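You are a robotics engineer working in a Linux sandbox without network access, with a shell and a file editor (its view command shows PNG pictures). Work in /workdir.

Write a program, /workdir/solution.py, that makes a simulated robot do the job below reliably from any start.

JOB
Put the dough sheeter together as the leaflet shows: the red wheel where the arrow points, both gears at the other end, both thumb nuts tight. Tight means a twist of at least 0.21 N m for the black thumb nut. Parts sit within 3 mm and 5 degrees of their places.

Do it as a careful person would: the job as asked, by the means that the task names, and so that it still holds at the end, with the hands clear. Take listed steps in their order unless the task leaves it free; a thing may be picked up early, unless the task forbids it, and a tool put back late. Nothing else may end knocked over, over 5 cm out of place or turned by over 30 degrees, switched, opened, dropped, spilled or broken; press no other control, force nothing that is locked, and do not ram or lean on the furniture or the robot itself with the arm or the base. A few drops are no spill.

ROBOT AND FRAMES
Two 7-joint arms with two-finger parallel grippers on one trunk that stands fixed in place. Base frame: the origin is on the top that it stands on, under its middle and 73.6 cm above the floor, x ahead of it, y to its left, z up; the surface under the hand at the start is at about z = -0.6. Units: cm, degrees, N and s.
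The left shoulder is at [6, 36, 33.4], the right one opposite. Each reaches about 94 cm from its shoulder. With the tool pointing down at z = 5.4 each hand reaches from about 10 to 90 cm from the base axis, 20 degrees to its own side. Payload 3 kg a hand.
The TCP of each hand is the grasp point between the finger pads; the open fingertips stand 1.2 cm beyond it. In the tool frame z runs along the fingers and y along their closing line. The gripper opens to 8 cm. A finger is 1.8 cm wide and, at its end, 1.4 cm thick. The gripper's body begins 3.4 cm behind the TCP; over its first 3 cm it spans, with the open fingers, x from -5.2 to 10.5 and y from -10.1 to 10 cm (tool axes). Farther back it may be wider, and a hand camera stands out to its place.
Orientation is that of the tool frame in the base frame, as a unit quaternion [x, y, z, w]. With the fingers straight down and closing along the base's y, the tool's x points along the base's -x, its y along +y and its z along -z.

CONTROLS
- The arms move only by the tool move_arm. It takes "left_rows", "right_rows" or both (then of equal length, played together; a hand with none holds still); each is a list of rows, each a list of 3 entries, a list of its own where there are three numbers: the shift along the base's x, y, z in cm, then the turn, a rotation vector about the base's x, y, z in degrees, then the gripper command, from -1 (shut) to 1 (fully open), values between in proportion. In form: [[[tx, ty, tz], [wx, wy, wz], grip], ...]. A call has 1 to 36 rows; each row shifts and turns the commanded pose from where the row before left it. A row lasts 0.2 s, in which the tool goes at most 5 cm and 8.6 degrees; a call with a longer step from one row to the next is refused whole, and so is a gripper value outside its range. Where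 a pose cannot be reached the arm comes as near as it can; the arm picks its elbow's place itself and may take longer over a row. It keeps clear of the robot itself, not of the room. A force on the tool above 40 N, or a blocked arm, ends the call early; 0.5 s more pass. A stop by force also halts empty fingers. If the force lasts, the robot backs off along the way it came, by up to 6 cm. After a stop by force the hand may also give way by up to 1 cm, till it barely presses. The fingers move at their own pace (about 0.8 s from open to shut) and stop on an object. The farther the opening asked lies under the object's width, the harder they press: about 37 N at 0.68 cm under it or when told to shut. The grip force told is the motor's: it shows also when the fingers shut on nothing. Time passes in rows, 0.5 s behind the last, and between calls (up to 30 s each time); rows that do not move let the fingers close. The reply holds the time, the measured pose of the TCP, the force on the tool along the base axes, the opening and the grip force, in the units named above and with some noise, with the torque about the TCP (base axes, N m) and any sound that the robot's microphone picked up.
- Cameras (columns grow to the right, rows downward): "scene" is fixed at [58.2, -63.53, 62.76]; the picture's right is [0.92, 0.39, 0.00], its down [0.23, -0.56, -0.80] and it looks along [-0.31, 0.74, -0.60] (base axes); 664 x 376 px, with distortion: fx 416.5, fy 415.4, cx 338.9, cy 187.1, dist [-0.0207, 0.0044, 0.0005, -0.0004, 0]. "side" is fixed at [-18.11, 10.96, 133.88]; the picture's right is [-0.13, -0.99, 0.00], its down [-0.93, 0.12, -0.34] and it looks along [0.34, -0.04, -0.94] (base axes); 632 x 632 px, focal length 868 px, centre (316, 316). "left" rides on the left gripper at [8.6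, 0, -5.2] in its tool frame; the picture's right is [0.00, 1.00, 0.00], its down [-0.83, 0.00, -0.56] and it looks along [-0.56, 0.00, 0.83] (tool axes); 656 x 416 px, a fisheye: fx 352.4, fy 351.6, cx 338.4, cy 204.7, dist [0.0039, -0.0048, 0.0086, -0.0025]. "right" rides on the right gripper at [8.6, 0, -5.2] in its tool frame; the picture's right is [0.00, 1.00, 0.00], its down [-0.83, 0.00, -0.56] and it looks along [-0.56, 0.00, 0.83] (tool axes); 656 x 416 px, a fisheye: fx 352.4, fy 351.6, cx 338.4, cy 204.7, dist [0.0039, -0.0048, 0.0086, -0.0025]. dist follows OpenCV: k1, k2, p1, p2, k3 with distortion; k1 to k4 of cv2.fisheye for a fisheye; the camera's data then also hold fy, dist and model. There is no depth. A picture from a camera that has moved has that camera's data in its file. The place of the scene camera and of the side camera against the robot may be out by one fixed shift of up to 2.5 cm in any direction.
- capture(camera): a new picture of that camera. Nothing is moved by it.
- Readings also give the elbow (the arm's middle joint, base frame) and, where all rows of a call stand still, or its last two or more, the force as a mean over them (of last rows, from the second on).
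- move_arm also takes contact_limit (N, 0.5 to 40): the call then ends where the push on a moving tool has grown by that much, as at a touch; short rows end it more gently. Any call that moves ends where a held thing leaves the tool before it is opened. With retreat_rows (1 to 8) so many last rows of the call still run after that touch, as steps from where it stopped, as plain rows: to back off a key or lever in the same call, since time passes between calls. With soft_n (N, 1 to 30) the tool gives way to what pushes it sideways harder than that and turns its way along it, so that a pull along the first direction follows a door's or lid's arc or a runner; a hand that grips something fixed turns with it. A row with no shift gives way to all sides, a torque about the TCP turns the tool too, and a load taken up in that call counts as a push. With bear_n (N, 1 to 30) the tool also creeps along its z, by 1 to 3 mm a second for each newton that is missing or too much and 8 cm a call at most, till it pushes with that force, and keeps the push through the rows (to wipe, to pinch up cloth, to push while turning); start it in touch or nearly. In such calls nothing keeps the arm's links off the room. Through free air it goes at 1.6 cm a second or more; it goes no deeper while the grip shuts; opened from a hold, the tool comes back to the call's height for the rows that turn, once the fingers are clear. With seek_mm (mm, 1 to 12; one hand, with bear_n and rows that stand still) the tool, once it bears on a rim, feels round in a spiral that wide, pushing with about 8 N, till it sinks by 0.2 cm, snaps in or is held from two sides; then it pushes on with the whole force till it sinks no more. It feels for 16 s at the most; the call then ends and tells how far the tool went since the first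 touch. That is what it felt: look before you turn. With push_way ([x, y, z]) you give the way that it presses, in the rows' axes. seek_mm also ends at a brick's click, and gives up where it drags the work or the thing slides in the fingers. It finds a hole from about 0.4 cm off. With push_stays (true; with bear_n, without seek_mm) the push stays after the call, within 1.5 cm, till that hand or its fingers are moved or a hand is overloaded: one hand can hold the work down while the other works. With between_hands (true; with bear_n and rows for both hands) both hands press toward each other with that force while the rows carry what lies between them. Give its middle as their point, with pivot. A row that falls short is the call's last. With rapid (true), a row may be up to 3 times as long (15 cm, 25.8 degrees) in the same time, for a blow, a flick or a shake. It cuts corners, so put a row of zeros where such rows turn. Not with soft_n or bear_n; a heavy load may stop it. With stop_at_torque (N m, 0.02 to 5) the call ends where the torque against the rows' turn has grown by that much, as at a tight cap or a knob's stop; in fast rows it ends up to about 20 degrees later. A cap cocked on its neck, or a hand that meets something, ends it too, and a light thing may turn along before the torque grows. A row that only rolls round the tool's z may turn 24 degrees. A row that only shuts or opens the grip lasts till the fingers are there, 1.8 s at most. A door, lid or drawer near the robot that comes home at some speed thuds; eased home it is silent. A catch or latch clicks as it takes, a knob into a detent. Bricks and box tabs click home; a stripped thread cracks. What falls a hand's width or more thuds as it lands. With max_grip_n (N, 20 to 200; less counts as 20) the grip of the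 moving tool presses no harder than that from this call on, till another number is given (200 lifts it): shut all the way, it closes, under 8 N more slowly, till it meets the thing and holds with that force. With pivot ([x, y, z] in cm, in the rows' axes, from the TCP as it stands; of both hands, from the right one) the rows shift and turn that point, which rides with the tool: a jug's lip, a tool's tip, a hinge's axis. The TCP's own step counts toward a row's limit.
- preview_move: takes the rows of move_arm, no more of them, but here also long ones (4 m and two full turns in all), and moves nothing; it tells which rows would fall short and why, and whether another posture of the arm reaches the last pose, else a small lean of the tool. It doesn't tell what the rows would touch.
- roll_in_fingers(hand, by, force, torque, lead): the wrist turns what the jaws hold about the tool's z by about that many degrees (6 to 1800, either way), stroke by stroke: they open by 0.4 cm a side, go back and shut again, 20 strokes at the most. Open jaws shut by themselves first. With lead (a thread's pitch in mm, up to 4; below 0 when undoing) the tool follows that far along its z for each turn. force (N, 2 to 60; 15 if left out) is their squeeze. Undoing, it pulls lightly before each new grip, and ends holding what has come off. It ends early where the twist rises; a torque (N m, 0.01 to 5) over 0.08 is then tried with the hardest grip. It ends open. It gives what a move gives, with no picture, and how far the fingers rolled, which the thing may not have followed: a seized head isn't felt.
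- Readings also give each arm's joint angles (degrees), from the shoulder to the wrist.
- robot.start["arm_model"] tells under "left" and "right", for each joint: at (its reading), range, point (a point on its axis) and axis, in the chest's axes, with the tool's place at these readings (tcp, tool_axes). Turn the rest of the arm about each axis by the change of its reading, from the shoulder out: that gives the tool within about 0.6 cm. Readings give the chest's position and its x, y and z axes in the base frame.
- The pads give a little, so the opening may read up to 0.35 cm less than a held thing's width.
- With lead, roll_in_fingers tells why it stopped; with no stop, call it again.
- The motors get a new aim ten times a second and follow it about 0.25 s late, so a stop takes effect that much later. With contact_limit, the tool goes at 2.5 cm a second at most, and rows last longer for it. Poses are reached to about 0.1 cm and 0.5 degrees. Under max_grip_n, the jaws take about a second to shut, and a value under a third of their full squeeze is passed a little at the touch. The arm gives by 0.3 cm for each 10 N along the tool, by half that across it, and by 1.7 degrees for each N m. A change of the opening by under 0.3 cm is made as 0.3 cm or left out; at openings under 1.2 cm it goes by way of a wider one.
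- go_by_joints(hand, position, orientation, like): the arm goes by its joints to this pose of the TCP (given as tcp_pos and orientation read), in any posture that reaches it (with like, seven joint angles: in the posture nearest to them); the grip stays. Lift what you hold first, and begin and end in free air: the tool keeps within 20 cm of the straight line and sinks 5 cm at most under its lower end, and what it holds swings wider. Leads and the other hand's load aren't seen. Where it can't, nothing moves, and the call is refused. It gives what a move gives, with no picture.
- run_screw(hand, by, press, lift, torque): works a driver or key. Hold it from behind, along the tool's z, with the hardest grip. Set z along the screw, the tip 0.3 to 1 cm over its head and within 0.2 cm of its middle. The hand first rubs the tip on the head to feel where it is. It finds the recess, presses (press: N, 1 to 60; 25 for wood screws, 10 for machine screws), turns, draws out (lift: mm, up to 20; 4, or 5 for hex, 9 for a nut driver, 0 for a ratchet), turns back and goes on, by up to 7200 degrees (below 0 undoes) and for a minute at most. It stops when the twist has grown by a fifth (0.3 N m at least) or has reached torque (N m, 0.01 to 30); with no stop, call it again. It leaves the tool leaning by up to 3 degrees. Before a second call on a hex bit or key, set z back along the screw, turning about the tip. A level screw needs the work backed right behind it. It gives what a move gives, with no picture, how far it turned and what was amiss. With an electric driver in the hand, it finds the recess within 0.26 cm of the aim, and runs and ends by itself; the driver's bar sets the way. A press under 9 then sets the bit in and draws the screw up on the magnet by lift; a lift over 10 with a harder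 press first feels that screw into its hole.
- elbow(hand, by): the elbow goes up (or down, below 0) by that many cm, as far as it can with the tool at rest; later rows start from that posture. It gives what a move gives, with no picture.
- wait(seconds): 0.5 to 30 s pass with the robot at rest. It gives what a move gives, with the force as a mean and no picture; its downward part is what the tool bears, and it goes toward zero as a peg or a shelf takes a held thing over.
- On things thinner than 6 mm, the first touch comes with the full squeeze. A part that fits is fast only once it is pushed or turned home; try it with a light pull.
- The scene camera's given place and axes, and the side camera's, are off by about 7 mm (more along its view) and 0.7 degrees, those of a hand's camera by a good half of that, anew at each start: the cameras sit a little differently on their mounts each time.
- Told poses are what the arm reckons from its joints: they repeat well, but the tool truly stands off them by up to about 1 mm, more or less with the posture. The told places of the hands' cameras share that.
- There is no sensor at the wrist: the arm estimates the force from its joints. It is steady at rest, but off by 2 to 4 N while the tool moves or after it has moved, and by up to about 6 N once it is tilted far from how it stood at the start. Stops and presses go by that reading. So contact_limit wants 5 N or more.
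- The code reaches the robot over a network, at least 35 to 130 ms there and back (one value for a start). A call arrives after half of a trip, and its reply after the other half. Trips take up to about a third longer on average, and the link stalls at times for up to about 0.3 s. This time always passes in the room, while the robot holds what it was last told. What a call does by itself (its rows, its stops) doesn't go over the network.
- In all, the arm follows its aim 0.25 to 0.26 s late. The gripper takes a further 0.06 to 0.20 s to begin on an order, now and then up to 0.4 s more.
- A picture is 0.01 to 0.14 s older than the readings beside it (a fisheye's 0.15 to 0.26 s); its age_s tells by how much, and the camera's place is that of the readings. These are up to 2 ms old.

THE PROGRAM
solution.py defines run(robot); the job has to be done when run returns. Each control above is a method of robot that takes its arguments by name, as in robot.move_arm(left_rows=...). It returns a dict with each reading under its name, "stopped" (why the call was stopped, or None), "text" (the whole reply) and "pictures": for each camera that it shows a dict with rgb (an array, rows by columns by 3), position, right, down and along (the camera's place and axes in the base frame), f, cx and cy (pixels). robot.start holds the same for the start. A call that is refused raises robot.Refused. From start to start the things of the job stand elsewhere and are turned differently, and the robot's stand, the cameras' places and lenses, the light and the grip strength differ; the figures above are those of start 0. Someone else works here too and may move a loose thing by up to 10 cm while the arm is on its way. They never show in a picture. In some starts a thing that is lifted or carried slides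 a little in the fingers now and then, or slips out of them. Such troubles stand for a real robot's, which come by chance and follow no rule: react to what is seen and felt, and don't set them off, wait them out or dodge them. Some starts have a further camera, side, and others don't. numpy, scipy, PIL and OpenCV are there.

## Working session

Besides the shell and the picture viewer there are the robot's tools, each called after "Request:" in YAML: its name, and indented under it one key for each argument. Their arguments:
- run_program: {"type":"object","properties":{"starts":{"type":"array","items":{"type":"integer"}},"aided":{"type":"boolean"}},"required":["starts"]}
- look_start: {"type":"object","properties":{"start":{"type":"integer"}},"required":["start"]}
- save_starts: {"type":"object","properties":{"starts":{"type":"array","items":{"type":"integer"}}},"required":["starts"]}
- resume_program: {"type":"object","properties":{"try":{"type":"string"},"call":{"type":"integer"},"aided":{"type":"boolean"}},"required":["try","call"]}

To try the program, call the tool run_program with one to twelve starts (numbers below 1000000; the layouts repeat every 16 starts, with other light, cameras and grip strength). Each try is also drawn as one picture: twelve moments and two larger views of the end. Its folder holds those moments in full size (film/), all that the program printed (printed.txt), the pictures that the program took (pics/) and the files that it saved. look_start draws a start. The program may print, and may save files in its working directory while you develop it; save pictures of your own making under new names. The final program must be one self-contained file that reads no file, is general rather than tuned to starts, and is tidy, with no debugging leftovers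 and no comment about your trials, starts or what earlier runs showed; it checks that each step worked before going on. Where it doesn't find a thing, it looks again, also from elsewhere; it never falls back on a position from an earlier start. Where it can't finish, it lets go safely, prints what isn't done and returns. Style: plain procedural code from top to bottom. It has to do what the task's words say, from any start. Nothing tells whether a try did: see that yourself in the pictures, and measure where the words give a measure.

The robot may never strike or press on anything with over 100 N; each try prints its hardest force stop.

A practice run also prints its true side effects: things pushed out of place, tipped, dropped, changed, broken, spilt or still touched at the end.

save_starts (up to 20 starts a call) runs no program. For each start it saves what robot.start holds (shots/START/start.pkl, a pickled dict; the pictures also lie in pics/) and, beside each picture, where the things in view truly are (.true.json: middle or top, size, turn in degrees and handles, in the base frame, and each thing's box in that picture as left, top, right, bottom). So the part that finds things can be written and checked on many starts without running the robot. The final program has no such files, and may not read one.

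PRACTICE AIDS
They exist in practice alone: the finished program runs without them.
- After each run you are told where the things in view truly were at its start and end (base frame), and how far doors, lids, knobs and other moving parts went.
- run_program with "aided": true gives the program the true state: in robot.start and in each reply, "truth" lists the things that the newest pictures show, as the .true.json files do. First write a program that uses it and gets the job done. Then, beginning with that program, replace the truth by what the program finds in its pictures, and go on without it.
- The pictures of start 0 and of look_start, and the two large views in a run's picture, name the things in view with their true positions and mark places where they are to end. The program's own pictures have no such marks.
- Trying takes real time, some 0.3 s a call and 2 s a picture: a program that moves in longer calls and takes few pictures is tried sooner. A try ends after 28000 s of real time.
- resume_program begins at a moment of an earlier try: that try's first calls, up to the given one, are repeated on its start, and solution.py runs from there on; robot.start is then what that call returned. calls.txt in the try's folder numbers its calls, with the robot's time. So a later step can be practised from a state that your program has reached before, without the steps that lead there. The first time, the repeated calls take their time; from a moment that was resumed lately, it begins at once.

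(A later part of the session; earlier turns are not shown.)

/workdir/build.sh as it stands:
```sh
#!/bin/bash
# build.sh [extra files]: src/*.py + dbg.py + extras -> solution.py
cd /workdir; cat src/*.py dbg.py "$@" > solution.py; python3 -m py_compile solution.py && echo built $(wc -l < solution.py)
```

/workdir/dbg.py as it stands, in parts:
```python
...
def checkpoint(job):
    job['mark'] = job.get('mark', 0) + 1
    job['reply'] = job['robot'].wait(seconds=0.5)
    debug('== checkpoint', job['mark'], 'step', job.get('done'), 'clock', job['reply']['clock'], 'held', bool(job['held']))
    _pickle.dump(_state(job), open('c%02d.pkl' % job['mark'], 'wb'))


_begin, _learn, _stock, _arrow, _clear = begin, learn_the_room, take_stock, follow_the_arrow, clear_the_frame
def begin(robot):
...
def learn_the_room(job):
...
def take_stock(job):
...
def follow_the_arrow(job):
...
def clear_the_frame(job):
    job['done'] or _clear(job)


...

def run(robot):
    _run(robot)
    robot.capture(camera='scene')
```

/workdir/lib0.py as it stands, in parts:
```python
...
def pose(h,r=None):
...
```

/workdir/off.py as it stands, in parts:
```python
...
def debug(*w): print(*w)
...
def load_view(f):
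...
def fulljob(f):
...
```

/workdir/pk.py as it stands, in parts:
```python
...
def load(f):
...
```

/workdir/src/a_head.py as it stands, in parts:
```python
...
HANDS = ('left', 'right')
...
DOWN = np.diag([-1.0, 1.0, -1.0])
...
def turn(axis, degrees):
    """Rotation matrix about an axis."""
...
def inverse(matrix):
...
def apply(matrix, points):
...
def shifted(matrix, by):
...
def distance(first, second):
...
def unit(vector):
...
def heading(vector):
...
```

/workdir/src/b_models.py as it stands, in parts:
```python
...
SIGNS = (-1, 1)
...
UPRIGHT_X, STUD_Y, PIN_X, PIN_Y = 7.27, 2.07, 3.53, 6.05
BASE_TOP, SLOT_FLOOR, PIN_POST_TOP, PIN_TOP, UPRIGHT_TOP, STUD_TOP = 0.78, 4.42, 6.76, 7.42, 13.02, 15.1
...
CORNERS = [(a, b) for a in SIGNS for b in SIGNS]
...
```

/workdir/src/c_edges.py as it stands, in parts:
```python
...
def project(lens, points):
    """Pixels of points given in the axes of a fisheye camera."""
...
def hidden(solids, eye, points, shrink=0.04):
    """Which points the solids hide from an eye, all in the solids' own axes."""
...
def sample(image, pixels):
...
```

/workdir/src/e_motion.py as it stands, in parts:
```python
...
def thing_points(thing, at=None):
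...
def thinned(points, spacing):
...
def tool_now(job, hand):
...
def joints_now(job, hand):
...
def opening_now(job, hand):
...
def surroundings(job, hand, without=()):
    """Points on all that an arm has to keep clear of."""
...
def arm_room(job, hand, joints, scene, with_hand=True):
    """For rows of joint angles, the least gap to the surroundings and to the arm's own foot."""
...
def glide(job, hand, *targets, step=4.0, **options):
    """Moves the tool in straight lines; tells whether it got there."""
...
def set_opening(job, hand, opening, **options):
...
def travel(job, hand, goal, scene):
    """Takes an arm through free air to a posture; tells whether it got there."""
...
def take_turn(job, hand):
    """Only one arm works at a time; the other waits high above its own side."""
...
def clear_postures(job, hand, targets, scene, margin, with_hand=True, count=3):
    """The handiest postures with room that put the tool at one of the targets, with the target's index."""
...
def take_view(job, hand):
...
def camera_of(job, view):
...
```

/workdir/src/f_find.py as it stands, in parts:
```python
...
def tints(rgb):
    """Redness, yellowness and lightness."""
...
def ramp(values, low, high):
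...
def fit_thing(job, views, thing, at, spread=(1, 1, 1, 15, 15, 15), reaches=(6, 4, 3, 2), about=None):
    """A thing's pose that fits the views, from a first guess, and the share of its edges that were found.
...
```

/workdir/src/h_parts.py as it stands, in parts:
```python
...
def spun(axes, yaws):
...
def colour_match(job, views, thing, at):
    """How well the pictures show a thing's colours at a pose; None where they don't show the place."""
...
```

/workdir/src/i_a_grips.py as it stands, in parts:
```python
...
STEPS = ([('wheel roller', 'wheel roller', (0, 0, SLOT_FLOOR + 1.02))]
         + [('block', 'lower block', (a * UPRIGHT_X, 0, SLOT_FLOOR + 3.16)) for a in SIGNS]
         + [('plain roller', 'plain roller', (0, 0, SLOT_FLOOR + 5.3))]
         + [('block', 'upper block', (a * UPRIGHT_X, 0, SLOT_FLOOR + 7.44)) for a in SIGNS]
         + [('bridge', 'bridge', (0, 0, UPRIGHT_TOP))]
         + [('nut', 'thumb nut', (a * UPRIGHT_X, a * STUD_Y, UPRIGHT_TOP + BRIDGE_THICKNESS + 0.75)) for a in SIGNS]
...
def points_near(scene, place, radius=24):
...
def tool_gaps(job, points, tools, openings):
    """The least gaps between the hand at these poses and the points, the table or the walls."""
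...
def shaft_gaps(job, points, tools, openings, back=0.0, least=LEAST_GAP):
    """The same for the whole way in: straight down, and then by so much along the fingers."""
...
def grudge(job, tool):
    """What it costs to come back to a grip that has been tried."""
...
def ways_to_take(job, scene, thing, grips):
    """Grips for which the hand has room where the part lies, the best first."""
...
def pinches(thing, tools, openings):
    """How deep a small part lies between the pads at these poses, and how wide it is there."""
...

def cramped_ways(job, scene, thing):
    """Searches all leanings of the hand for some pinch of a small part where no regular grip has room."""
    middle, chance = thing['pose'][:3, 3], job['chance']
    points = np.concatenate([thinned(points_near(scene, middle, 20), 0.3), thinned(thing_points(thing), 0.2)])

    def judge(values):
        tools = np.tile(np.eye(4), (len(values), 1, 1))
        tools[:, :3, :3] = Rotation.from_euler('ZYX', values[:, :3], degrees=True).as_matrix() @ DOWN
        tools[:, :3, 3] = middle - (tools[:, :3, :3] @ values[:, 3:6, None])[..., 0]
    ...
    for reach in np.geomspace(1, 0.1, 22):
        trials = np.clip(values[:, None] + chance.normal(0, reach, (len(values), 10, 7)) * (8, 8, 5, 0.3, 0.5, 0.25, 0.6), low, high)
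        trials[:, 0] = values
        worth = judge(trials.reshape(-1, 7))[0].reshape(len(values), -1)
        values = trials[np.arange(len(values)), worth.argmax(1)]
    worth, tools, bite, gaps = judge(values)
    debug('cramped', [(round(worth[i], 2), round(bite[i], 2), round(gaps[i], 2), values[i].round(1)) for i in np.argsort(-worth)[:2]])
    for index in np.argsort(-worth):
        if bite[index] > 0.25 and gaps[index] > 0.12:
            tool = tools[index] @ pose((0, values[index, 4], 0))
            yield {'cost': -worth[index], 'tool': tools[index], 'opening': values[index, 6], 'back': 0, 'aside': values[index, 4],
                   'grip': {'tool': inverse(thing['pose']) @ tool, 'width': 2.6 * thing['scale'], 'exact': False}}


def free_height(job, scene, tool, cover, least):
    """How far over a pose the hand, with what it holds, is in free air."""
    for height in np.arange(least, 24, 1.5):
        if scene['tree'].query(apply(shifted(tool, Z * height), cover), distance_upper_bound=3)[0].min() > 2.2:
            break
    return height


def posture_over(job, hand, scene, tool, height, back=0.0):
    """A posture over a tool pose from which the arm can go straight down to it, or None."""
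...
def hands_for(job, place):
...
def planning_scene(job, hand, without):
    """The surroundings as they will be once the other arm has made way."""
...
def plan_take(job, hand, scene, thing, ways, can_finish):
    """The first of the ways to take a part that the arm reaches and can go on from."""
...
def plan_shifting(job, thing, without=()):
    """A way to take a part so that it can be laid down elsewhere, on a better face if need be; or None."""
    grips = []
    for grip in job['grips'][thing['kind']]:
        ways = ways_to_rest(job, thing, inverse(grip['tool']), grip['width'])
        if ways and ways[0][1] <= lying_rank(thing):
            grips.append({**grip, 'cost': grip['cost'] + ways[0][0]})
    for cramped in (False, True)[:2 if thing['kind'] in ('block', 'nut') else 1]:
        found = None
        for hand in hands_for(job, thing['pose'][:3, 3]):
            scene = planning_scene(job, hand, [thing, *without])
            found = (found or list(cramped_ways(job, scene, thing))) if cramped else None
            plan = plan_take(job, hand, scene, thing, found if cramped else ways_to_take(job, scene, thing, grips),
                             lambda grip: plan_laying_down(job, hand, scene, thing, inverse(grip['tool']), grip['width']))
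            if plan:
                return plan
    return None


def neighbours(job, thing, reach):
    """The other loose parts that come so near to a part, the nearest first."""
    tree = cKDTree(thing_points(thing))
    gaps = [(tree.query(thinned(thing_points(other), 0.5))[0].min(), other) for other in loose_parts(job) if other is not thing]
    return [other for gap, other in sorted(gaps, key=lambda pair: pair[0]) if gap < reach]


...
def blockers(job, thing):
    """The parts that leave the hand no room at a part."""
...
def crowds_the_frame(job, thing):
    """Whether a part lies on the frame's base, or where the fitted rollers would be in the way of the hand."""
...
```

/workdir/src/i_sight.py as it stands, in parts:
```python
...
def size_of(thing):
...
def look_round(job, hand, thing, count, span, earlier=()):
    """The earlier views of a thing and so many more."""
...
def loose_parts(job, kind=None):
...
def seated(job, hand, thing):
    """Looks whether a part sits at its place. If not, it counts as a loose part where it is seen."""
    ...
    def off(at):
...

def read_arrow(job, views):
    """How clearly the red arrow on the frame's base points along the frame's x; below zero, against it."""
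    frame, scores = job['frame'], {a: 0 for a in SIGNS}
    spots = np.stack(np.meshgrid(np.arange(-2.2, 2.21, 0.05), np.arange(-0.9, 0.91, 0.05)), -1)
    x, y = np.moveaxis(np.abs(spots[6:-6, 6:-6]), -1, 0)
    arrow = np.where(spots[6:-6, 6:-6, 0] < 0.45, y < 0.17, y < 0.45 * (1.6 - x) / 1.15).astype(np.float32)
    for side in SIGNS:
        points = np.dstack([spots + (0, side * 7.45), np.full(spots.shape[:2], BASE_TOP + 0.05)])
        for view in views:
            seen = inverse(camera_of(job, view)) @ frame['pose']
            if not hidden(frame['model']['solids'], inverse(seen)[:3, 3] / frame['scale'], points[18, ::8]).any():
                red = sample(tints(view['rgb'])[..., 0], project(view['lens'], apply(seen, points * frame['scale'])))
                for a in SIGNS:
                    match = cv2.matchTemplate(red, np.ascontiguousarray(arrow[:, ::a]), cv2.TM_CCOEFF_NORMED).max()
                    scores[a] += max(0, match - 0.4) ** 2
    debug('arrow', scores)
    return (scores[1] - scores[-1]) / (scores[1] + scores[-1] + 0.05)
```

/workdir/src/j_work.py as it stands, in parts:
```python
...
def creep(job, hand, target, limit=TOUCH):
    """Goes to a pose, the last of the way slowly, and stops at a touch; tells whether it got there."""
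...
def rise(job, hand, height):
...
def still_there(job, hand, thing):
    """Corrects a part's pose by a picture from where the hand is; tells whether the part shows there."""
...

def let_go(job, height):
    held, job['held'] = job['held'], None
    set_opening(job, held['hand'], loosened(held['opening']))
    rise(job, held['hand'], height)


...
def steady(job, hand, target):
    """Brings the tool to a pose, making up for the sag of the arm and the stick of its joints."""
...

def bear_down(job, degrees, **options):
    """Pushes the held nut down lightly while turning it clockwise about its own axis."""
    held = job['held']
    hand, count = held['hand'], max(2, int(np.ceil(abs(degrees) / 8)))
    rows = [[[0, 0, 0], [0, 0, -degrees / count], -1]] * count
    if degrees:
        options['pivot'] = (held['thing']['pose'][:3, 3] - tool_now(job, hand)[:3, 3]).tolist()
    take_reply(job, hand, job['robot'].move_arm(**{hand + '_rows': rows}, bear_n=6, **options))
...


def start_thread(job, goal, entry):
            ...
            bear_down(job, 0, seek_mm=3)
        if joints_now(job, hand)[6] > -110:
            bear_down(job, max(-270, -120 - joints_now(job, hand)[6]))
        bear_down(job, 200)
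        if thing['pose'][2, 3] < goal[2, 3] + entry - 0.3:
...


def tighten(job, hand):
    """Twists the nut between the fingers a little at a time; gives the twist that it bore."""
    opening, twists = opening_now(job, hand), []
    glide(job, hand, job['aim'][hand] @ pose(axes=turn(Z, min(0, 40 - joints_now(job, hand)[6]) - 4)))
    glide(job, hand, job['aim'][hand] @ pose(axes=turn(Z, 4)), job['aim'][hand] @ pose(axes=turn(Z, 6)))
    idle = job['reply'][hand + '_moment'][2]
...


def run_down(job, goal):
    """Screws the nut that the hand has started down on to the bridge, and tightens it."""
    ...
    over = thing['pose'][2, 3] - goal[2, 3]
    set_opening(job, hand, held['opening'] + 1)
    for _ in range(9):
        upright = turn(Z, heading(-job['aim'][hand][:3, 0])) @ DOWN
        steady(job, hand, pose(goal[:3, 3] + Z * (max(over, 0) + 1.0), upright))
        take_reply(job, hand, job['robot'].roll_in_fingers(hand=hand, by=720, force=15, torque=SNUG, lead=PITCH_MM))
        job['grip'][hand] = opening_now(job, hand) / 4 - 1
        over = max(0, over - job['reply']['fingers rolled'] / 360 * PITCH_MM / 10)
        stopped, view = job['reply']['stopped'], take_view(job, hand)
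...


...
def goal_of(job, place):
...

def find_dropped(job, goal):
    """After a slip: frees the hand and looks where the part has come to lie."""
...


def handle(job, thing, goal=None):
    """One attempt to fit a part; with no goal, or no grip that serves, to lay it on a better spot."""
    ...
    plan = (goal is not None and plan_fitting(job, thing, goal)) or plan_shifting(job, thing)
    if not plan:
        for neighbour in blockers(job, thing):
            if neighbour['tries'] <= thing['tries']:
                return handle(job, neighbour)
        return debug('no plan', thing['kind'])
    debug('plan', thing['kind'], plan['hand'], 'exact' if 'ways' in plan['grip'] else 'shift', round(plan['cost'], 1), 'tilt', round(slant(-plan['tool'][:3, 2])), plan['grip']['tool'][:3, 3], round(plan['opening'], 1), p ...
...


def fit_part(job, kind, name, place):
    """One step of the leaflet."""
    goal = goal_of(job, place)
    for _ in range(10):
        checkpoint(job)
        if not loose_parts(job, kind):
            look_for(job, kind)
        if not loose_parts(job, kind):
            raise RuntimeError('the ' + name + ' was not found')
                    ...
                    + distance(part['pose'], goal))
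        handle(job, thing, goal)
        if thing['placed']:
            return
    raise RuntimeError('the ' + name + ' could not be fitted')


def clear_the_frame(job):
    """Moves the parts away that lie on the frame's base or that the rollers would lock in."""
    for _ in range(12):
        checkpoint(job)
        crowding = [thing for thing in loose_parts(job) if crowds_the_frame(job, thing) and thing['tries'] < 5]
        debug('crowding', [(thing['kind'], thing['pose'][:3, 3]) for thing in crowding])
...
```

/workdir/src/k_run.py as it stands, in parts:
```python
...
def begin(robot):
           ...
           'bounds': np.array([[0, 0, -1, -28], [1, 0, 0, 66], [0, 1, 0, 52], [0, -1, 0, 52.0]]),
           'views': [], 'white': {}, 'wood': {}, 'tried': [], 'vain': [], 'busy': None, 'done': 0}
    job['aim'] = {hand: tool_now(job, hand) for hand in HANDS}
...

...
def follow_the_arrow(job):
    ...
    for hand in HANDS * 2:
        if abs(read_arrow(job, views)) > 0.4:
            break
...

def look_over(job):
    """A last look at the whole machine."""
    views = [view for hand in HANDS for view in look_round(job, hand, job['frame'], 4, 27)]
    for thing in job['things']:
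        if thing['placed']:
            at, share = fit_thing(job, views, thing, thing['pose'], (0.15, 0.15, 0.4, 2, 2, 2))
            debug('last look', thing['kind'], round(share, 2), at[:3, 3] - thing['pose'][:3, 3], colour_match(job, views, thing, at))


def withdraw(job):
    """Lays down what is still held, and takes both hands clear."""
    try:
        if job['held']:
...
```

```bash
cd /workdir && export OMP_NUM_THREADS=1 && cp -r src src_ctx5 && python3 - <<'E'
import re
p='src/i_a_grips.py'; s=open(p).read()
s=s.replace('''def neighbours(job, thing, reach):''','''def plan_dragging(job, thing):
    """A way to set a fingertip on a part deep in the frame and draw it towards the gap between the pin posts, or None."""
    frame, count = job['frame'], 2500
    top = np.r_[thing['pose'][:2, 3], thing_points(thing)[:, 2].max()]
    x, y, _ = apply(inverse(frame['pose']), top) / frame['scale']
    if abs(x) > UPRIGHT_X or abs(y) > 4.5 or size_of(thing) > 3:
        return None
    way = frame['pose'][:3, :2] @ (-x, (np.copysign(5.5, y) if abs(x) < 1.3 else np.clip(y, -2.4, 2.4)) - y)
    leans = job['chance'].uniform((-180, -35, 5), (180, 35, 20), (count, 3)) * job['chance'].choice(SIGNS, (count, 1))
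    tools = np.tile(np.eye(4), (count, 1, 1))
    tools[:, :3, :3] = Rotation.from_euler('ZYX', leans, degrees=True).as_matrix() @ DOWN
    tips = np.array([(0.8 * a, 5.3 * b, 1.2) for a, b in CORNERS]) @ tools[:, :3, :3].transpose(0, 2, 1)
    tools[:, :3, 3] = top - 0.3 * unit(way) - tips[np.arange(count), tips[..., 2].argmin(1)]
    for hand in hands_for(job, top):
        scene = planning_scene(job, hand, [thing])
        points = thinned(points_near(scene, top, 22), 0.3)
        gaps, share = shaft_gaps(job, points, tools, 8), np.zeros(count)
        free = gaps > 0.35
        for part in np.linspace(0.2, 1, 5):
            if free.any():
                free[free] = shaft_gaps(job, points, [shifted(tool, part * way) for tool in tools[free]], 8) > 0.35
                share[free] = part
        worth = np.where(share > 0, gaps + share - (leans[:, 1] / 50) ** 2, -9)
        for index in np.argsort(-worth)[:min(12, np.count_nonzero(share))]:
            height = free_height(job, scene, tools[index], scene['cover'], 7.5)
            joints = posture_over(job, hand, scene, tools[index], height)
            if joints is not None and grudge(job, tools[index]) < 10:
                debug('drag plan', hand, leans[index], gaps[index], share[index] * way, height, np.count_nonzero(share))
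                return {'hand': hand, 'joints': joints, 'height': height, 'tool': tools[index], 'opening': 8, 'back': 0,
                        'drag': share[index] * way}
    return None


def neighbours(job, thing, reach):''')
open(p,'w').write(s)

p='src/j_work.py'; s=open(p).read()
s=s.replace('''def let_go(job, height):''','''def drag(job, thing, plan):
    """Presses a fingertip lightly on a part and draws the part along."""
    hand, grip = plan['hand'], inverse(thing['pose']) @ plan['tool']
    take_turn(job, hand)
    job['tried'].append((plan['tool'], 6))
    if not travel(job, hand, plan['joints'], surroundings(job, hand)):
        return
    set_opening(job, hand, plan['opening'])
    if creep(job, hand, shifted(plan['tool'], 3 * Z)) and still_there(job, hand, thing):
        tool = thing['pose'] @ grip
        creep(job, hand, shifted(tool, -0.5 * Z))
        debug('drag touch', tool_now(job, hand)[:3, 3] - tool[:3, 3], job['reply'][hand + '_wrist_force'], take_view(job, hand)['name'])
        if job['aim'][hand][2, 3] < tool[2, 3] + 0.4:
            glide(job, hand, shifted(job['aim'][hand], -0.2 * Z), step=0.1)
            debug('drag pressed', tool_now(job, hand)[:3, 3] - tool[:3, 3], job['reply'][hand + '_wrist_force'])
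            glide(job, hand, shifted(job['aim'][hand], plan['drag']), step=0.2, contact_limit=14)
            debug('dragged', tool_now(job, hand)[:3, 3] - tool[:3, 3], job['reply'][hand + '_wrist_force'], take_view(job, hand)['name'])
            thing['pose'] = shifted(thing['pose'], (tool_now(job, hand)[:3, 3] - tool[:3, 3]) * (1, 1, 0))
    rise(job, hand, plan['tool'][2, 3] + plan['height'] - job['aim'][hand][2, 3])


def let_go(job, height):''')
s=s.replace('''    if not plan:
        for neighbour in blockers(job, thing):''','''    if not plan:
        plan = plan_dragging(job, thing)
        if plan:
            return drag(job, thing, plan)
        for neighbour in blockers(job, thing):''')
s=s.replace('''def bear_down(job, degrees, **options):''','''def wrist_roll(job, hand):
    """How far the wrist is turned clockwise from the middle of its range."""
    arm = job['arms'][hand]
    return (joints_now(job, hand)[6] - arm['range'][6].mean()) * np.sign(arm['axis'][6] @ arm['tool'][:3, 2])


def bear_down(job, degrees, **options):''')
s=s.replace('''        if joints_now(job, hand)[6] > -110:
            bear_down(job, max(-270, -120 - joints_now(job, hand)[6]))
''','''        if wrist_roll(job, hand) > -80:
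            bear_down(job, -95 - wrist_roll(job, hand))
''')
s=s.replace('''    opening, twists = opening_now(job, hand), []
    glide(job, hand, job['aim'][hand] @ pose(axes=turn(Z, min(0, 40 - joints_now(job, hand)[6]) - 4)))
''','''    opening, roll, twists = opening_now(job, hand), wrist_roll(job, hand), []
    glide(job, hand, job['aim'][hand] @ pose(axes=turn(Z, np.clip(roll, -120, 80) - roll - 4)))
''')
open(p,'w').write(s)
p='src/i_a_grips.py'; s=open(p).read()
s=s.replace("if bite[index] > 0.25 and gaps[index] > 0.12:","if bite[index] > 0.4 and gaps[index] > 0.42:")
open(p,'w').write(s)
E
cat > t29.py <<'E'
exec(open('/workdir/off.py').read())
job=fulljob('runs/018_start2/c02.pkl')
t=min(loose_parts(job,'block'),key=lambda t:distance(t['pose'],job['frame']['pose']))
for k in range(4):
    t0=time.time(); p=plan_shifting(job,t)
    if p: print('shift',p['hand'],p['opening']); break
    p=plan_dragging(job,t); print(time.time()-t0)
    if not p: break
    t['pose']=shifted(t['pose'],p['drag'])
E
python3 t29.py; python3 rs.py 018_start2 2
```

```text
cramped [(np.float64(0.64), np.float64(0.6), np.float64(0.1), array([-624.2,  -27.2,   -2.9,    0.3,    1.9,    1.8,    7.5])), (np.float64(0.47), np.float64(0.4), np.float64(-0.0), array([-449.2,   17.5,    0.2,   -0.5,   -0.8,    2. ,    7.9]))]
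cramped [(np.float64(0.7), np.float64(0.6), np.float64(0.1), array([246.3,  16.8,  -9.4,   0.6,  -0.6,   1.8,   8. ])), (np.float64(0.69), np.float64(0.4), np.float64(0.2), array([295.1,  11.4,  10.4,  -0.2,  -1.3,   1.9,   7.9]))]
drag plan right [ 92.44 -29.42  -5.89] 0.36055514216423035 [ 0.   -1.71  0.  ] 10.5 2
6.830673933029175
cramped [(np.float64(1.04), np.float64(0.58), np.float64(0.5), array([254.6,  11.1,  -5.9,   0.3,  -0.4,   1.7,   6.9])), (np.float64(1.01), np.float64(0.8), np.float64(0.4), array([ 93.4, -20.9,   0.8,   0.1,   1.8,   1.6,   8. ]))]
shift right 6.9468915324216685
built 2424
try 018_start2 call 118 clock 269.6 269.6
```

```bash
cd /workdir && export OMP_NUM_THREADS=1 && python3 - <<'E'
p='src/i_a_grips.py'; s=open(p).read()
a=s.index('def cramped_ways'); b=s.index('def free_height')
s=s[:a]+'''def leaning_tools(values):
    """Tool poses from rows that begin with a bearing, a pitch and a roll; their places are still to be filled in."""
    tools = np.tile(np.eye(4), (len(values), 1, 1))
    tools[:, :3, :3] = Rotation.from_euler('ZYX', values[:, :3], degrees=True).as_matrix() @ DOWN
    return tools


def best_values(job, judge, low, high):
    """Searches from all bearings for the rows of values that a judge rates highest."""
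    chance, low, high = job['chance'], np.r_[-720, low], np.r_[720, high]
    values = chance.uniform(low, high, (24, 100, len(low)))
    values[..., 0] = 15 * (np.arange(24)[:, None] + chance.random((24, 100)))
    values = np.concatenate([rows[np.argsort(-judge(rows)[0])[:2]] for rows in values])
    for kept in np.geomspace(48, 8, 26).astype(int):
        shape = (len(values), 420 // len(values))
        steps = chance.normal(0, np.r_[100, (high - low)[1:]], (*shape, len(low))) * 10 ** chance.uniform(-2, -0.9, (*shape, 1))
        trials = np.clip(values[:, None] + steps * (np.arange(shape[1]) > 0)[:, None], low, high)
        worth = judge(trials.reshape(-1, len(low)))[0].reshape(shape)
        values = trials[np.arange(shape[0]), worth.argmax(1)][np.argsort(-worth.max(1))[:kept]]
    return values


def cramped_ways(job, scene, thing):
    """Searches all leanings of the hand for some pinch of a small part where no regular grip has room."""
    middle = thing['pose'][:3, 3]
    points = np.concatenate([thinned(points_near(scene, middle, 20), 0.3), thinned(thing_points(thing), 0.2)])

    def judge(values):
        tools = leaning_tools(values)
        tools[:, :3, 3] = middle - (tools[:, :3, :3] @ values[:, 3:6, None])[..., 0]
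        bite, gaps = pinches(thing, tools, values[:, 6]), shaft_gaps(job, points, tools, values[:, 6], least=0.1)
        worth = (np.minimum(gaps, 0.45) + 0.3 * np.minimum(gaps, 0.7) + np.minimum(bite, 0.55) + 0.3 * bite - 0.04 * np.abs(values[:, 4])
                 - (values[:, 1] / 140) ** 2 - (values[:, 2] / 60) ** 2 - [grudge(job, tool) / 40 for tool in tools])
        return worth, tools, bite, gaps

    found = best_values(job, judge, (-50, -25, -0.8, -2.5, 0.3, 3), (50, 25, 0.8, 2.5, 2.2, 8))
    for values, worth, tool, bite, gap in zip(found, *judge(found)):
        debug('cramped', round(worth, 2), round(bite, 2), round(gap, 2), values.round(1))
        if bite > 0.35 and gap > max(0.12, 0.5 - 0.05 * thing['tries']):
            yield {'cost': -worth, 'tool': tool, 'opening': values[6], 'back': 0, 'aside': values[4], 'grip': {
                'tool': inverse(thing['pose']) @ tool @ pose(values[4] * Y), 'width': 2.6 * thing['scale'], 'exact': False}}


'''+s[b:]
a=s.index('def plan_dragging'); b=s.index('def neighbours')
s=s[:a]+'''def plan_dragging(job, thing):
    """A way to set a fingertip on a part deep in the frame and draw it towards the gap between the pin posts, or None."""
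    frame, top = job['frame'], np.r_[thing['pose'][:2, 3], thing_points(thing)[:, 2].max()]
    x, y, _ = apply(inverse(frame['pose']), top)
    if abs(x) > UPRIGHT_X or abs(y) > 4.5 or size_of(thing) > 3:
        return None
    way = frame['pose'][:3, :2] @ (-x, (np.copysign(5.5, y) if abs(x) < 1.3 else np.clip(y, -2.4, 2.4)) - y)
    scenes = {hand: planning_scene(job, hand, [thing]) for hand in hands_for(job, top)}
    points = thinned(points_near(scenes['left'], top), 0.3)

    def judge(values):
        tools = leaning_tools(values)
        tips = np.array([(0.8 * a, 5.3 * b, 1.2) for a, b in CORNERS]) @ tools[:, :3, :3].transpose(0, 2, 1)
        tools[:, :3, 3] = top + values[:, 3:4] * unit(way) - tips[np.arange(len(tips)), tips[..., 2].argmin(1)]
        gaps = shaft_gaps(job, points, tools, 8, least=0.1)
        for part in (0.5, 1):
            free = gaps > 0.1
            moved = tools[free]
            moved[:, :3, 3] += part * values[free, 4:5] * way
            gaps[free] = np.minimum(gaps[free], np.maximum(0.1, shaft_gaps(job, points, moved, 8)))
        worth = (np.minimum(gaps, 0.5) + 0.2 * gaps + 0.35 * values[:, 4] * (gaps > 0.1) - 0.1 * values[:, 3] - (values[:, 1] / 100) ** 2
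                 - 0.03 * np.maximum(0, 5 - np.abs(values[:, 2])) - [grudge(job, tool) / 40 for tool in tools])
        return worth, tools, gaps

    found = best_values(job, judge, (-40, -22, -0.4, 0.3), (40, 22, 0.3, 1))
    for values, _, tool, gap in zip(found, *judge(found)):
        debug('dragging', round(gap, 2), values.round(1), way)
        for hand, scene in scenes.items() if gap > 0.25 else ():
            height = free_height(job, scene, tool, scene['cover'], 7.5)
            joints = posture_over(job, hand, scene, tool, height)
            if joints is not None:
                return {'hand': hand, 'joints': joints, 'height': height, 'tool': tool, 'drag': values[4] * way}
    return None


'''+s[b:]
s=s.replace('''    for cramped in (False, True)[:2 if thing['kind'] in ('block', 'nut') else 1]:
        found = None
        for hand in hands_for(job, thing['pose'][:3, 3]):
            scene = planning_scene(job, hand, [thing, *without])
            found = (found or list(cramped_ways(job, scene, thing))) if cramped else None
            plan = plan_take(job, hand, scene, thing, found if cramped else ways_to_take(job, scene, thing, grips),
''','''    scenes = {hand: planning_scene(job, hand, [thing, *without]) for hand in hands_for(job, thing['pose'][:3, 3])}
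    for cramped in (False, True) if size_of(thing) < 3 else (False,):
        pinched = list(cramped_ways(job, scenes['left'], thing)) if cramped else None
        for hand, scene in scenes.items():
            plan = plan_take(job, hand, scene, thing, pinched if cramped else ways_to_take(job, scene, thing, grips),
''')
open(p,'w').write(s)
p='src/j_work.py'; s=open(p).read()
s=s.replace('''        return
    set_opening(job, hand, plan['opening'])
    if creep''','''        return
    set_opening(job, hand, 8)
    if creep''')
open(p,'w').write(s)
E
python3 t29.py | awk '{k=$1; c[k]=(k==p)?c[k]+1:1; p=k; if(c[k]<=3) print}'
```

```text
cramped 0.76 0.6 0.1 [ 98.6 -25.3  -4.7   0.    1.5   1.8   7.8]
cramped 0.67 0.7 0.0 [ 98.9 -25.   -5.   -0.1   1.4   1.7   7.4]
cramped 0.66 0.9 -0.1 [243.8  18.   -5.1   0.4   0.    1.5   6.7]
dragging 0.8 [ 92.9 -14.6  -9.6   0.3   1. ] [ 0.01 -4.21  0.01]
21.89183235168457
cramped 1.42 0.98 0.5 [260.3  -3.1  -8.8  -0.4  -0.1   1.2   6.3]
cramped 1.39 0.89 0.5 [259.3  -2.   -8.5  -0.6  -0.2   1.3   4.4]
cramped 1.36 0.83 0.5 [100.7  -5.   10.9  -0.3  -0.1   1.3   5.4]
shift right 6.287847252155437
```

```bash
cd /workdir && export OMP_NUM_THREADS=1 && cat > x_clear.py <<'E'


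def fit_part(job, *a):
    raise RuntimeError('test end')
E
python3 rs.py 018_start2 2 x_clear.py
```

```text
built 2438
try 018_start2 call 118 clock 269.6 269.6
```

Request:
resume_program:
  try: "018_start2"
  call: 118

```text
start 2: the program ran to its end; ended at 393 s after 51 calls; force stops 0; side effects: none; picture: runs/019_start2/film.png
truly, at the start (base frame, cm): wheel roller middle [22.1, -14.5, 3.0], turned -13.0 degrees; plain roller middle [30.1, -32.9, 4.5], turned -68.0 degrees; brass block middle [36.7, 6.8, 0.7], turned -147.0 degrees; brass block middle [22.5, 4.6, 0.7], turned 124.0 degrees; brass block middle [22.8, -0.2, 0.7], turned 0.0 degrees; brass block middle [37.6, -2.3, 1.5], turned -106.0 degrees; green bridge middle [15.0, 7.6, 1.0], turned 88.0 degrees; white feed plate middle [56.3, 20.8, 0.8], turned 134.0 degrees; white feed plate middle [53.9, -38.7, 0.8], turned 17.0 degrees; black thumb nut middle [46.7, 20.5, 0.4], turned 154.0 degrees; black thumb nut middle [46.8, 7.6, 0.4], turned -91.0 degrees; roller rest middle [26.1, -35.2, 2.1], turned -68.0 degrees; leaflet middle [63.1, -6.5, 13.0], turned -90.0 degrees
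truly, at the end (base frame, cm): wheel roller middle [22.1, -14.5, 3.0], turned -13.0 degrees; plain roller middle [30.1, -32.9, 4.5], turned -68.0 degrees; brass block middle [46.0, -49.0, 0.7], turned 146.0 degrees; brass block middle [22.5, 4.6, 0.7], turned 124.0 degrees; brass block middle [22.8, -0.2, 0.7], turned 0.0 degrees; brass block middle [57.8, -47.0, 0.7], turned 179.0 degrees; green bridge middle [15.0, 7.6, 1.0], turned 88.0 degrees; white feed plate middle [56.3, 20.8, 0.8], turned 134.0 degrees; white feed plate middle [53.9, -38.7, 0.8], turned 17.0 degrees; black thumb nut middle [46.7, 20.5, 0.4], turned 154.0 degrees; black thumb nut middle [46.8, 7.6, 0.4], turned -91.0 degrees
Stopped: test end. Not fitted: wheel roller, lower block, lower block, plain roller, upper block, upper block, bridge, thumb nut, thumb nut, feed plate, feed plate.
```

```bash
cd /workdir && cat > lg.sh <<'E'
#!/bin/bash
# lg.sh run [pattern]: short log
sed 's/stopped in row//; s/the force on the tool changed by as much as was asked; the commanded pose now[^[]*/CL /; s/; the commanded pose is now the measured one//' /workdir/runs/$1/log.txt | grep -vE "  neighbour" | awk '{k=$0; sub(/^\[[^]]*\] */,"",k); split(k,w," "); n=(w[1]==p)?n+1:1; p=w[1]; if(!(p=="cramped" && n>2)) print}' | grep -E "${2:-.}" | cut -c1-${3:-200}
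E
chmod +x lg.sh; ./lg.sh 019_start2
```

```text
[ 121    3] == checkpoint 3 step 0 clock 273.4 held False
[ 122    4] crowding [('block', array([37.56, -2.35,  1.56]))]
[ 131    5] inspect block ['v040', 'v041'] 0.54 [37.63 -2.28  1.39] [ 0.07  0.07 -0.17] [0. 0. 1.]
[ 134    9] cramped 0.53 0.78 -0.1 [291.8  10.   14.3   0.   -1.5   1.4   7.3]
[ 134    9] cramped 0.48 0.7 -0.2 [244.5  17.6  -3.4   0.4   0.    1.8   3. ]
[ 151   25] dragging 0.71 [ 94.1 -14.1 -11.5   0.3   1. ] [ 0.01 -4.28  0.01]
[ 165   25] still there v042 0.47 1.0 [-0.   -0.03  0.  ] 0.6
[ 167   25]   ! creep glide right  18 (right hand): CL [42.53 -1.97  5.02] off [-0.02 -0.01  0.68] 0.3 F [-0.2, -0.3, 1.5] w 7.99
[ 168   25] drag touch [-0.02 -0.01  0.18] [-0.2, -0.3, 1.5] v043
[ 168   25] drag pressed [-0.02 -0.01  0.15] [0.1, -0.2, 5.3]
[ 173   25] dragged [ 0.02 -4.16  0.19] [-0.7, 2.8, 5.5] v044
[ 174   25] == checkpoint 4 step 0 clock 335.4 held False
[ 175   26] crowding [('block', array([37.65, -6.48,  1.39]))]
[ 182   27] inspect block ['v045', 'v046'] 0.53 [37.68 -6.23  1.42] [0.04 0.25 0.03] [-0.  0.  1.]
[ 187   33] cramped 1.37 0.8 0.5 [258.5   4.2  -7.7  -0.7  -0.    1.3   4.2]
[ 187   33] cramped 1.35 1.0 0.4 [260.3  -0.1  -8.9  -0.3  -0.    1.1   4. ]
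[ 187   33] plan block right shift -1.4 tilt 9 [ 0.65 -0.12  1.35] 4.2 9.0 0
[ 193   33] still there v047 0.47 1.0 [-0.03 -0.02  0.  ] 0.3
[ 196   33] still there v048 0.41 0.94 [0.02 0.01 0.01] 0.0
[ 198   33] take right True [-0.02  0.01  0.02]
[ 199   33] closed 2.73 2.57 [0.3, -0.1, 1.9] 42.0
[ 202   33] lifted 2.73 [1.3, -0.7, -1.5] [0.11, 0.15, -0.1]
[ 203   33] seat v049 0.5 [ 0.21 -0.08 -0.12] [-0.22 -0.2  -2.03]
[ 213   33]   ! creep glide right  10 (right hand): CL [ 58.46 -47.22   2.06] off [-0.02 -0.03  0.44] 0.1 F [0.7, -0.1, 1.1] w 2.73
[ 213   33] laid [ 58.   -47.     0.69] [-0.02 -0.03  0.14]
[ 215   33] == checkpoint 5 step 0 clock 387.2 held False
[ 216   34] crowding []
```

```bash
cd /workdir && export OMP_NUM_THREADS=1 && python3 - <<'E'
p='src/i_sight.py'; s=open(p).read()
a=s.index('def read_arrow')
s=s[:a]+'''def read_arrow(job, views):
    """How many more views show the red arrow on the frame's base pointing along the frame's x than against it."""
    frame, votes = job['frame'], 0
    spots = np.stack(np.meshgrid(np.arange(-2.2, 2.21, 0.05), np.arange(-0.9, 0.91, 0.05)), -1)
    x, y = np.moveaxis(np.abs(spots[6:-6, 6:-6]), -1, 0)
    arrow = np.where(spots[6:-6, 6:-6, 0] < 0.45, y < 0.17, y < 0.45 * (1.6 - x) / 1.15).astype(np.float32)
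    for side in SIGNS:
        points = np.dstack([spots + (0, side * 7.45), np.full(spots.shape[:2], BASE_TOP + 0.05)])
        for view in views:
            seen = inverse(camera_of(job, view)) @ frame['pose']
            if not hidden(frame['model']['solids'], inverse(seen)[:3, 3] / frame['scale'], points[18, ::8]).any():
                red = sample(tints(view['rgb'])[..., 0], project(view['lens'], apply(seen, points * frame['scale'])))
                back, ahead = (cv2.matchTemplate(red, arrow[:, ::a].copy(), cv2.TM_CCOEFF_NORMED).max() for a in SIGNS)
                debug('arrow', side, round(back, 2), round(ahead, 2))
                votes += ramp(max(back, ahead), 0.6, 0.75) * np.clip((ahead - back) / 0.08, -1, 1)
    return votes
'''
open(p,'w').write(s)
p='src/k_run.py'; s=open(p).read()
s=s.replace("if abs(read_arrow(job, views)) > 0.4:","if abs(read_arrow(job, views)) > 2.5:")
a=s.index('def look_over'); b=s.index('def withdraw')
s=s[:a]+'''def look_over(job):
    """A last look at the whole machine; a part that has left its place counts as loose again."""
    views = [view for hand in HANDS for view in look_round(job, hand, job['frame'], 3, 27)]
    for thing in job['things']:
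        if thing['placed']:
            at, share = fit_thing(job, views, thing, thing['pose'], (0.15, 0.15, 0.4, 2, 2, 2))
            debug('last look', thing['kind'], round(share, 2), at[:3, 3] - thing['pose'][:3, 3], colour_match(job, views, thing, at))
            if share < 0.38 or distance(at, thing['pose']) > 0.3:
                seated(job, hands_for(job, at[:3, 3])[0], thing)


'''+s[b:]
a=s.index('def run(robot)')
s=s[:a]+'''def run(robot):
    job = begin(robot)
    try:
        learn_the_room(job)
        take_stock(job)
        follow_the_arrow(job)
        clear_the_frame(job)
        for step in STEPS:
            fit_part(job, *step)
        look_over(job)
        for step in STEPS[-2:]:
            fit_part(job, *step)
    except (RuntimeError, robot.Refused) as trouble:
        print('Stopped: %s.' % trouble)
    withdraw(job)
    undone = [name for kind, name, place in STEPS if not is_fitted(job, kind, place)]
    print('Not done: %s.' % ', '.join(undone) if undone else 'The dough sheeter is put together.')
'''
s=s.replace(", 'done': 0}","}")
open(p,'w').write(s)

p='src/j_work.py'; s=open(p).read()
s=s.replace('''def find_dropped(job, goal):''','''def is_fitted(job, kind, place):
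    return any(thing['placed'] and thing['kind'] == kind and distance(thing['pose'], goal_of(job, place)) < 1
               for thing in job['things'])


def find_dropped(job, goal):''')
s=s.replace('''    goal = goal_of(job, place)
    for _ in range(10):
        checkpoint(job)
        if not loose_parts''','''    goal = goal_of(job, place)
    for _ in range(14):
        if is_fitted(job, kind, place):
            return
        checkpoint(job)
        if not loose_parts''')
s=s.replace('''        handle(job, thing, goal)
        if thing['placed']:
            return
    raise RuntimeError('the ' + name + ' could not be fitted')''','''        handle(job, thing, goal)
    if not is_fitted(job, kind, place):
        raise RuntimeError('the ' + name + ' could not be fitted')''')
s=s.replace("if crowds_the_frame(job, thing) and thing['tries'] < 5]","if crowds_the_frame(job, thing) and thing['tries'] < 9]")
s=s.replace('''lock in."""
    for _ in range(12):''','''lock in."""
    for _ in range(24):''')
s=s.replace('''    set_opening(job, hand, held['opening'] + 1)
    for _ in range(9):
        upright = turn(Z, heading(-job['aim'][hand][:3, 0])) @ DOWN
        steady(job, hand, pose(goal[:3, 3] + Z * (max(over, 0) + 1.0), upright))
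''','''    for _ in range(9):
        set_opening(job, hand, held['opening'] + 1)
        place = goal[:3, 3] + Z * (max(over, 0) + 1.0)
        ease_arm(job, hand, place)
        steady(job, hand, pose(place, turn(Z, heading(-job['aim'][hand][:3, 0])) @ DOWN))
''')
s=s.replace('''def run_down(job, goal):''','''def ease_arm(job, hand, place):
    """The elbow wanders while the wrist makes its strokes; if it has gone far, takes a new posture over the nut."""
    scene, joints = surroundings(job, hand), joints_now(job, hand)
    if abs(joints[2]) > 45 or arm_room(job, hand, joints[None], scene, with_hand=False)[0] < 3:
        rise(job, hand, place[2] + 5 - job['aim'][hand][2, 3])
        targets = [pose(place + 5 * Z, axes) for axes in spun([DOWN], range(0, 360, 45))]
        any(travel(job, hand, joints, scene) for joints, _ in clear_postures(job, hand, targets, scene, 1.0))


def run_down(job, goal):''')
open(p,'w').write(s)
p='dbg.py'; s=open(p).read()
s=s.replace("job['done'] or _clear(job)","any(t['placed'] for t in job['things']) or _clear(job)")
s=s.replace("'step', job.get('done')","'step', sum(t['placed'] for t in job['things'])")
open(p,'w').write(s)
p='src/i_a_grips.py'; s=open(p).read()
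s=s.replace('''        for part in (0.5, 1):
            free = gaps > 0.1
            moved = tools[free]
            moved[:, :3, 3] += part * values[free, 4:5] * way
            gaps[free] = np.minimum(gaps[free], np.maximum(0.1, shaft_gaps(job, points, moved, 8)))
''','''        for part in (0.5, 1):
            moved = tools.copy()
            moved[:, :3, 3] += part * values[:, 4:5] * way
            gaps = np.minimum(gaps, np.maximum(0.1, tool_gaps(job, points, moved, 8)))
''')
s=s.replace('''        for hand, scene in scenes.items() if gap > 0.25 else ():
''','''        if min(gap, shaft_gaps(job, points, [shifted(tool, values[4] * way)], 8)[0]) < 0.25:
            continue
        for hand, scene in scenes.items():
''')
open(p,'w').write(s)
E
cat > t30.py <<'E'
exec(open('/workdir/off.py').read())
for r in ('018_start1','018_start2','018_start5','018_start6'):
    job=pickle.load(open('runs/%s/c01.pkl'%r,'rb'))
    V=[load_view('runs/%s/v%03d.pkl'%(r,n)) for n in range(13,21)]
    L=[]; debug=lambda *w: L.append(w[2:]) if max(w[2:])>0.45 else 0
    print(r,read_arrow(job,V),np.array(L).T)
E
python3 t30.py; python3 t29.py | grep -v cramped
```

```text
018_start1 4.0 [[0.71 0.72 0.75 0.73]
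 [0.82 0.84 0.86 0.85]]
018_start2 3.9406595 [[0.74 0.74 0.76 0.6 ]
 [0.87 0.86 0.87 0.74]]
018_start5 4.0 [[0.72 0.66 0.71 0.69]
 [0.84 0.79 0.83 0.82]]
018_start6 3.0 [[0.73 0.74 0.73]
 [0.87 0.87 0.87]]
dragging 0.8 [ 91.9 -15.   -7.5   0.3   1. ] [ 0.01 -4.21  0.01]
14.240864753723145
shift right 4.319002026698447
```

```bash
cd /workdir && ./build.sh && df -h /workdir | tail -1 && du -sh runs/018_start5
```

```text
built 2450
/dev/vda        252G  3.1G   79G   4% /
304M	runs/018_start5
```

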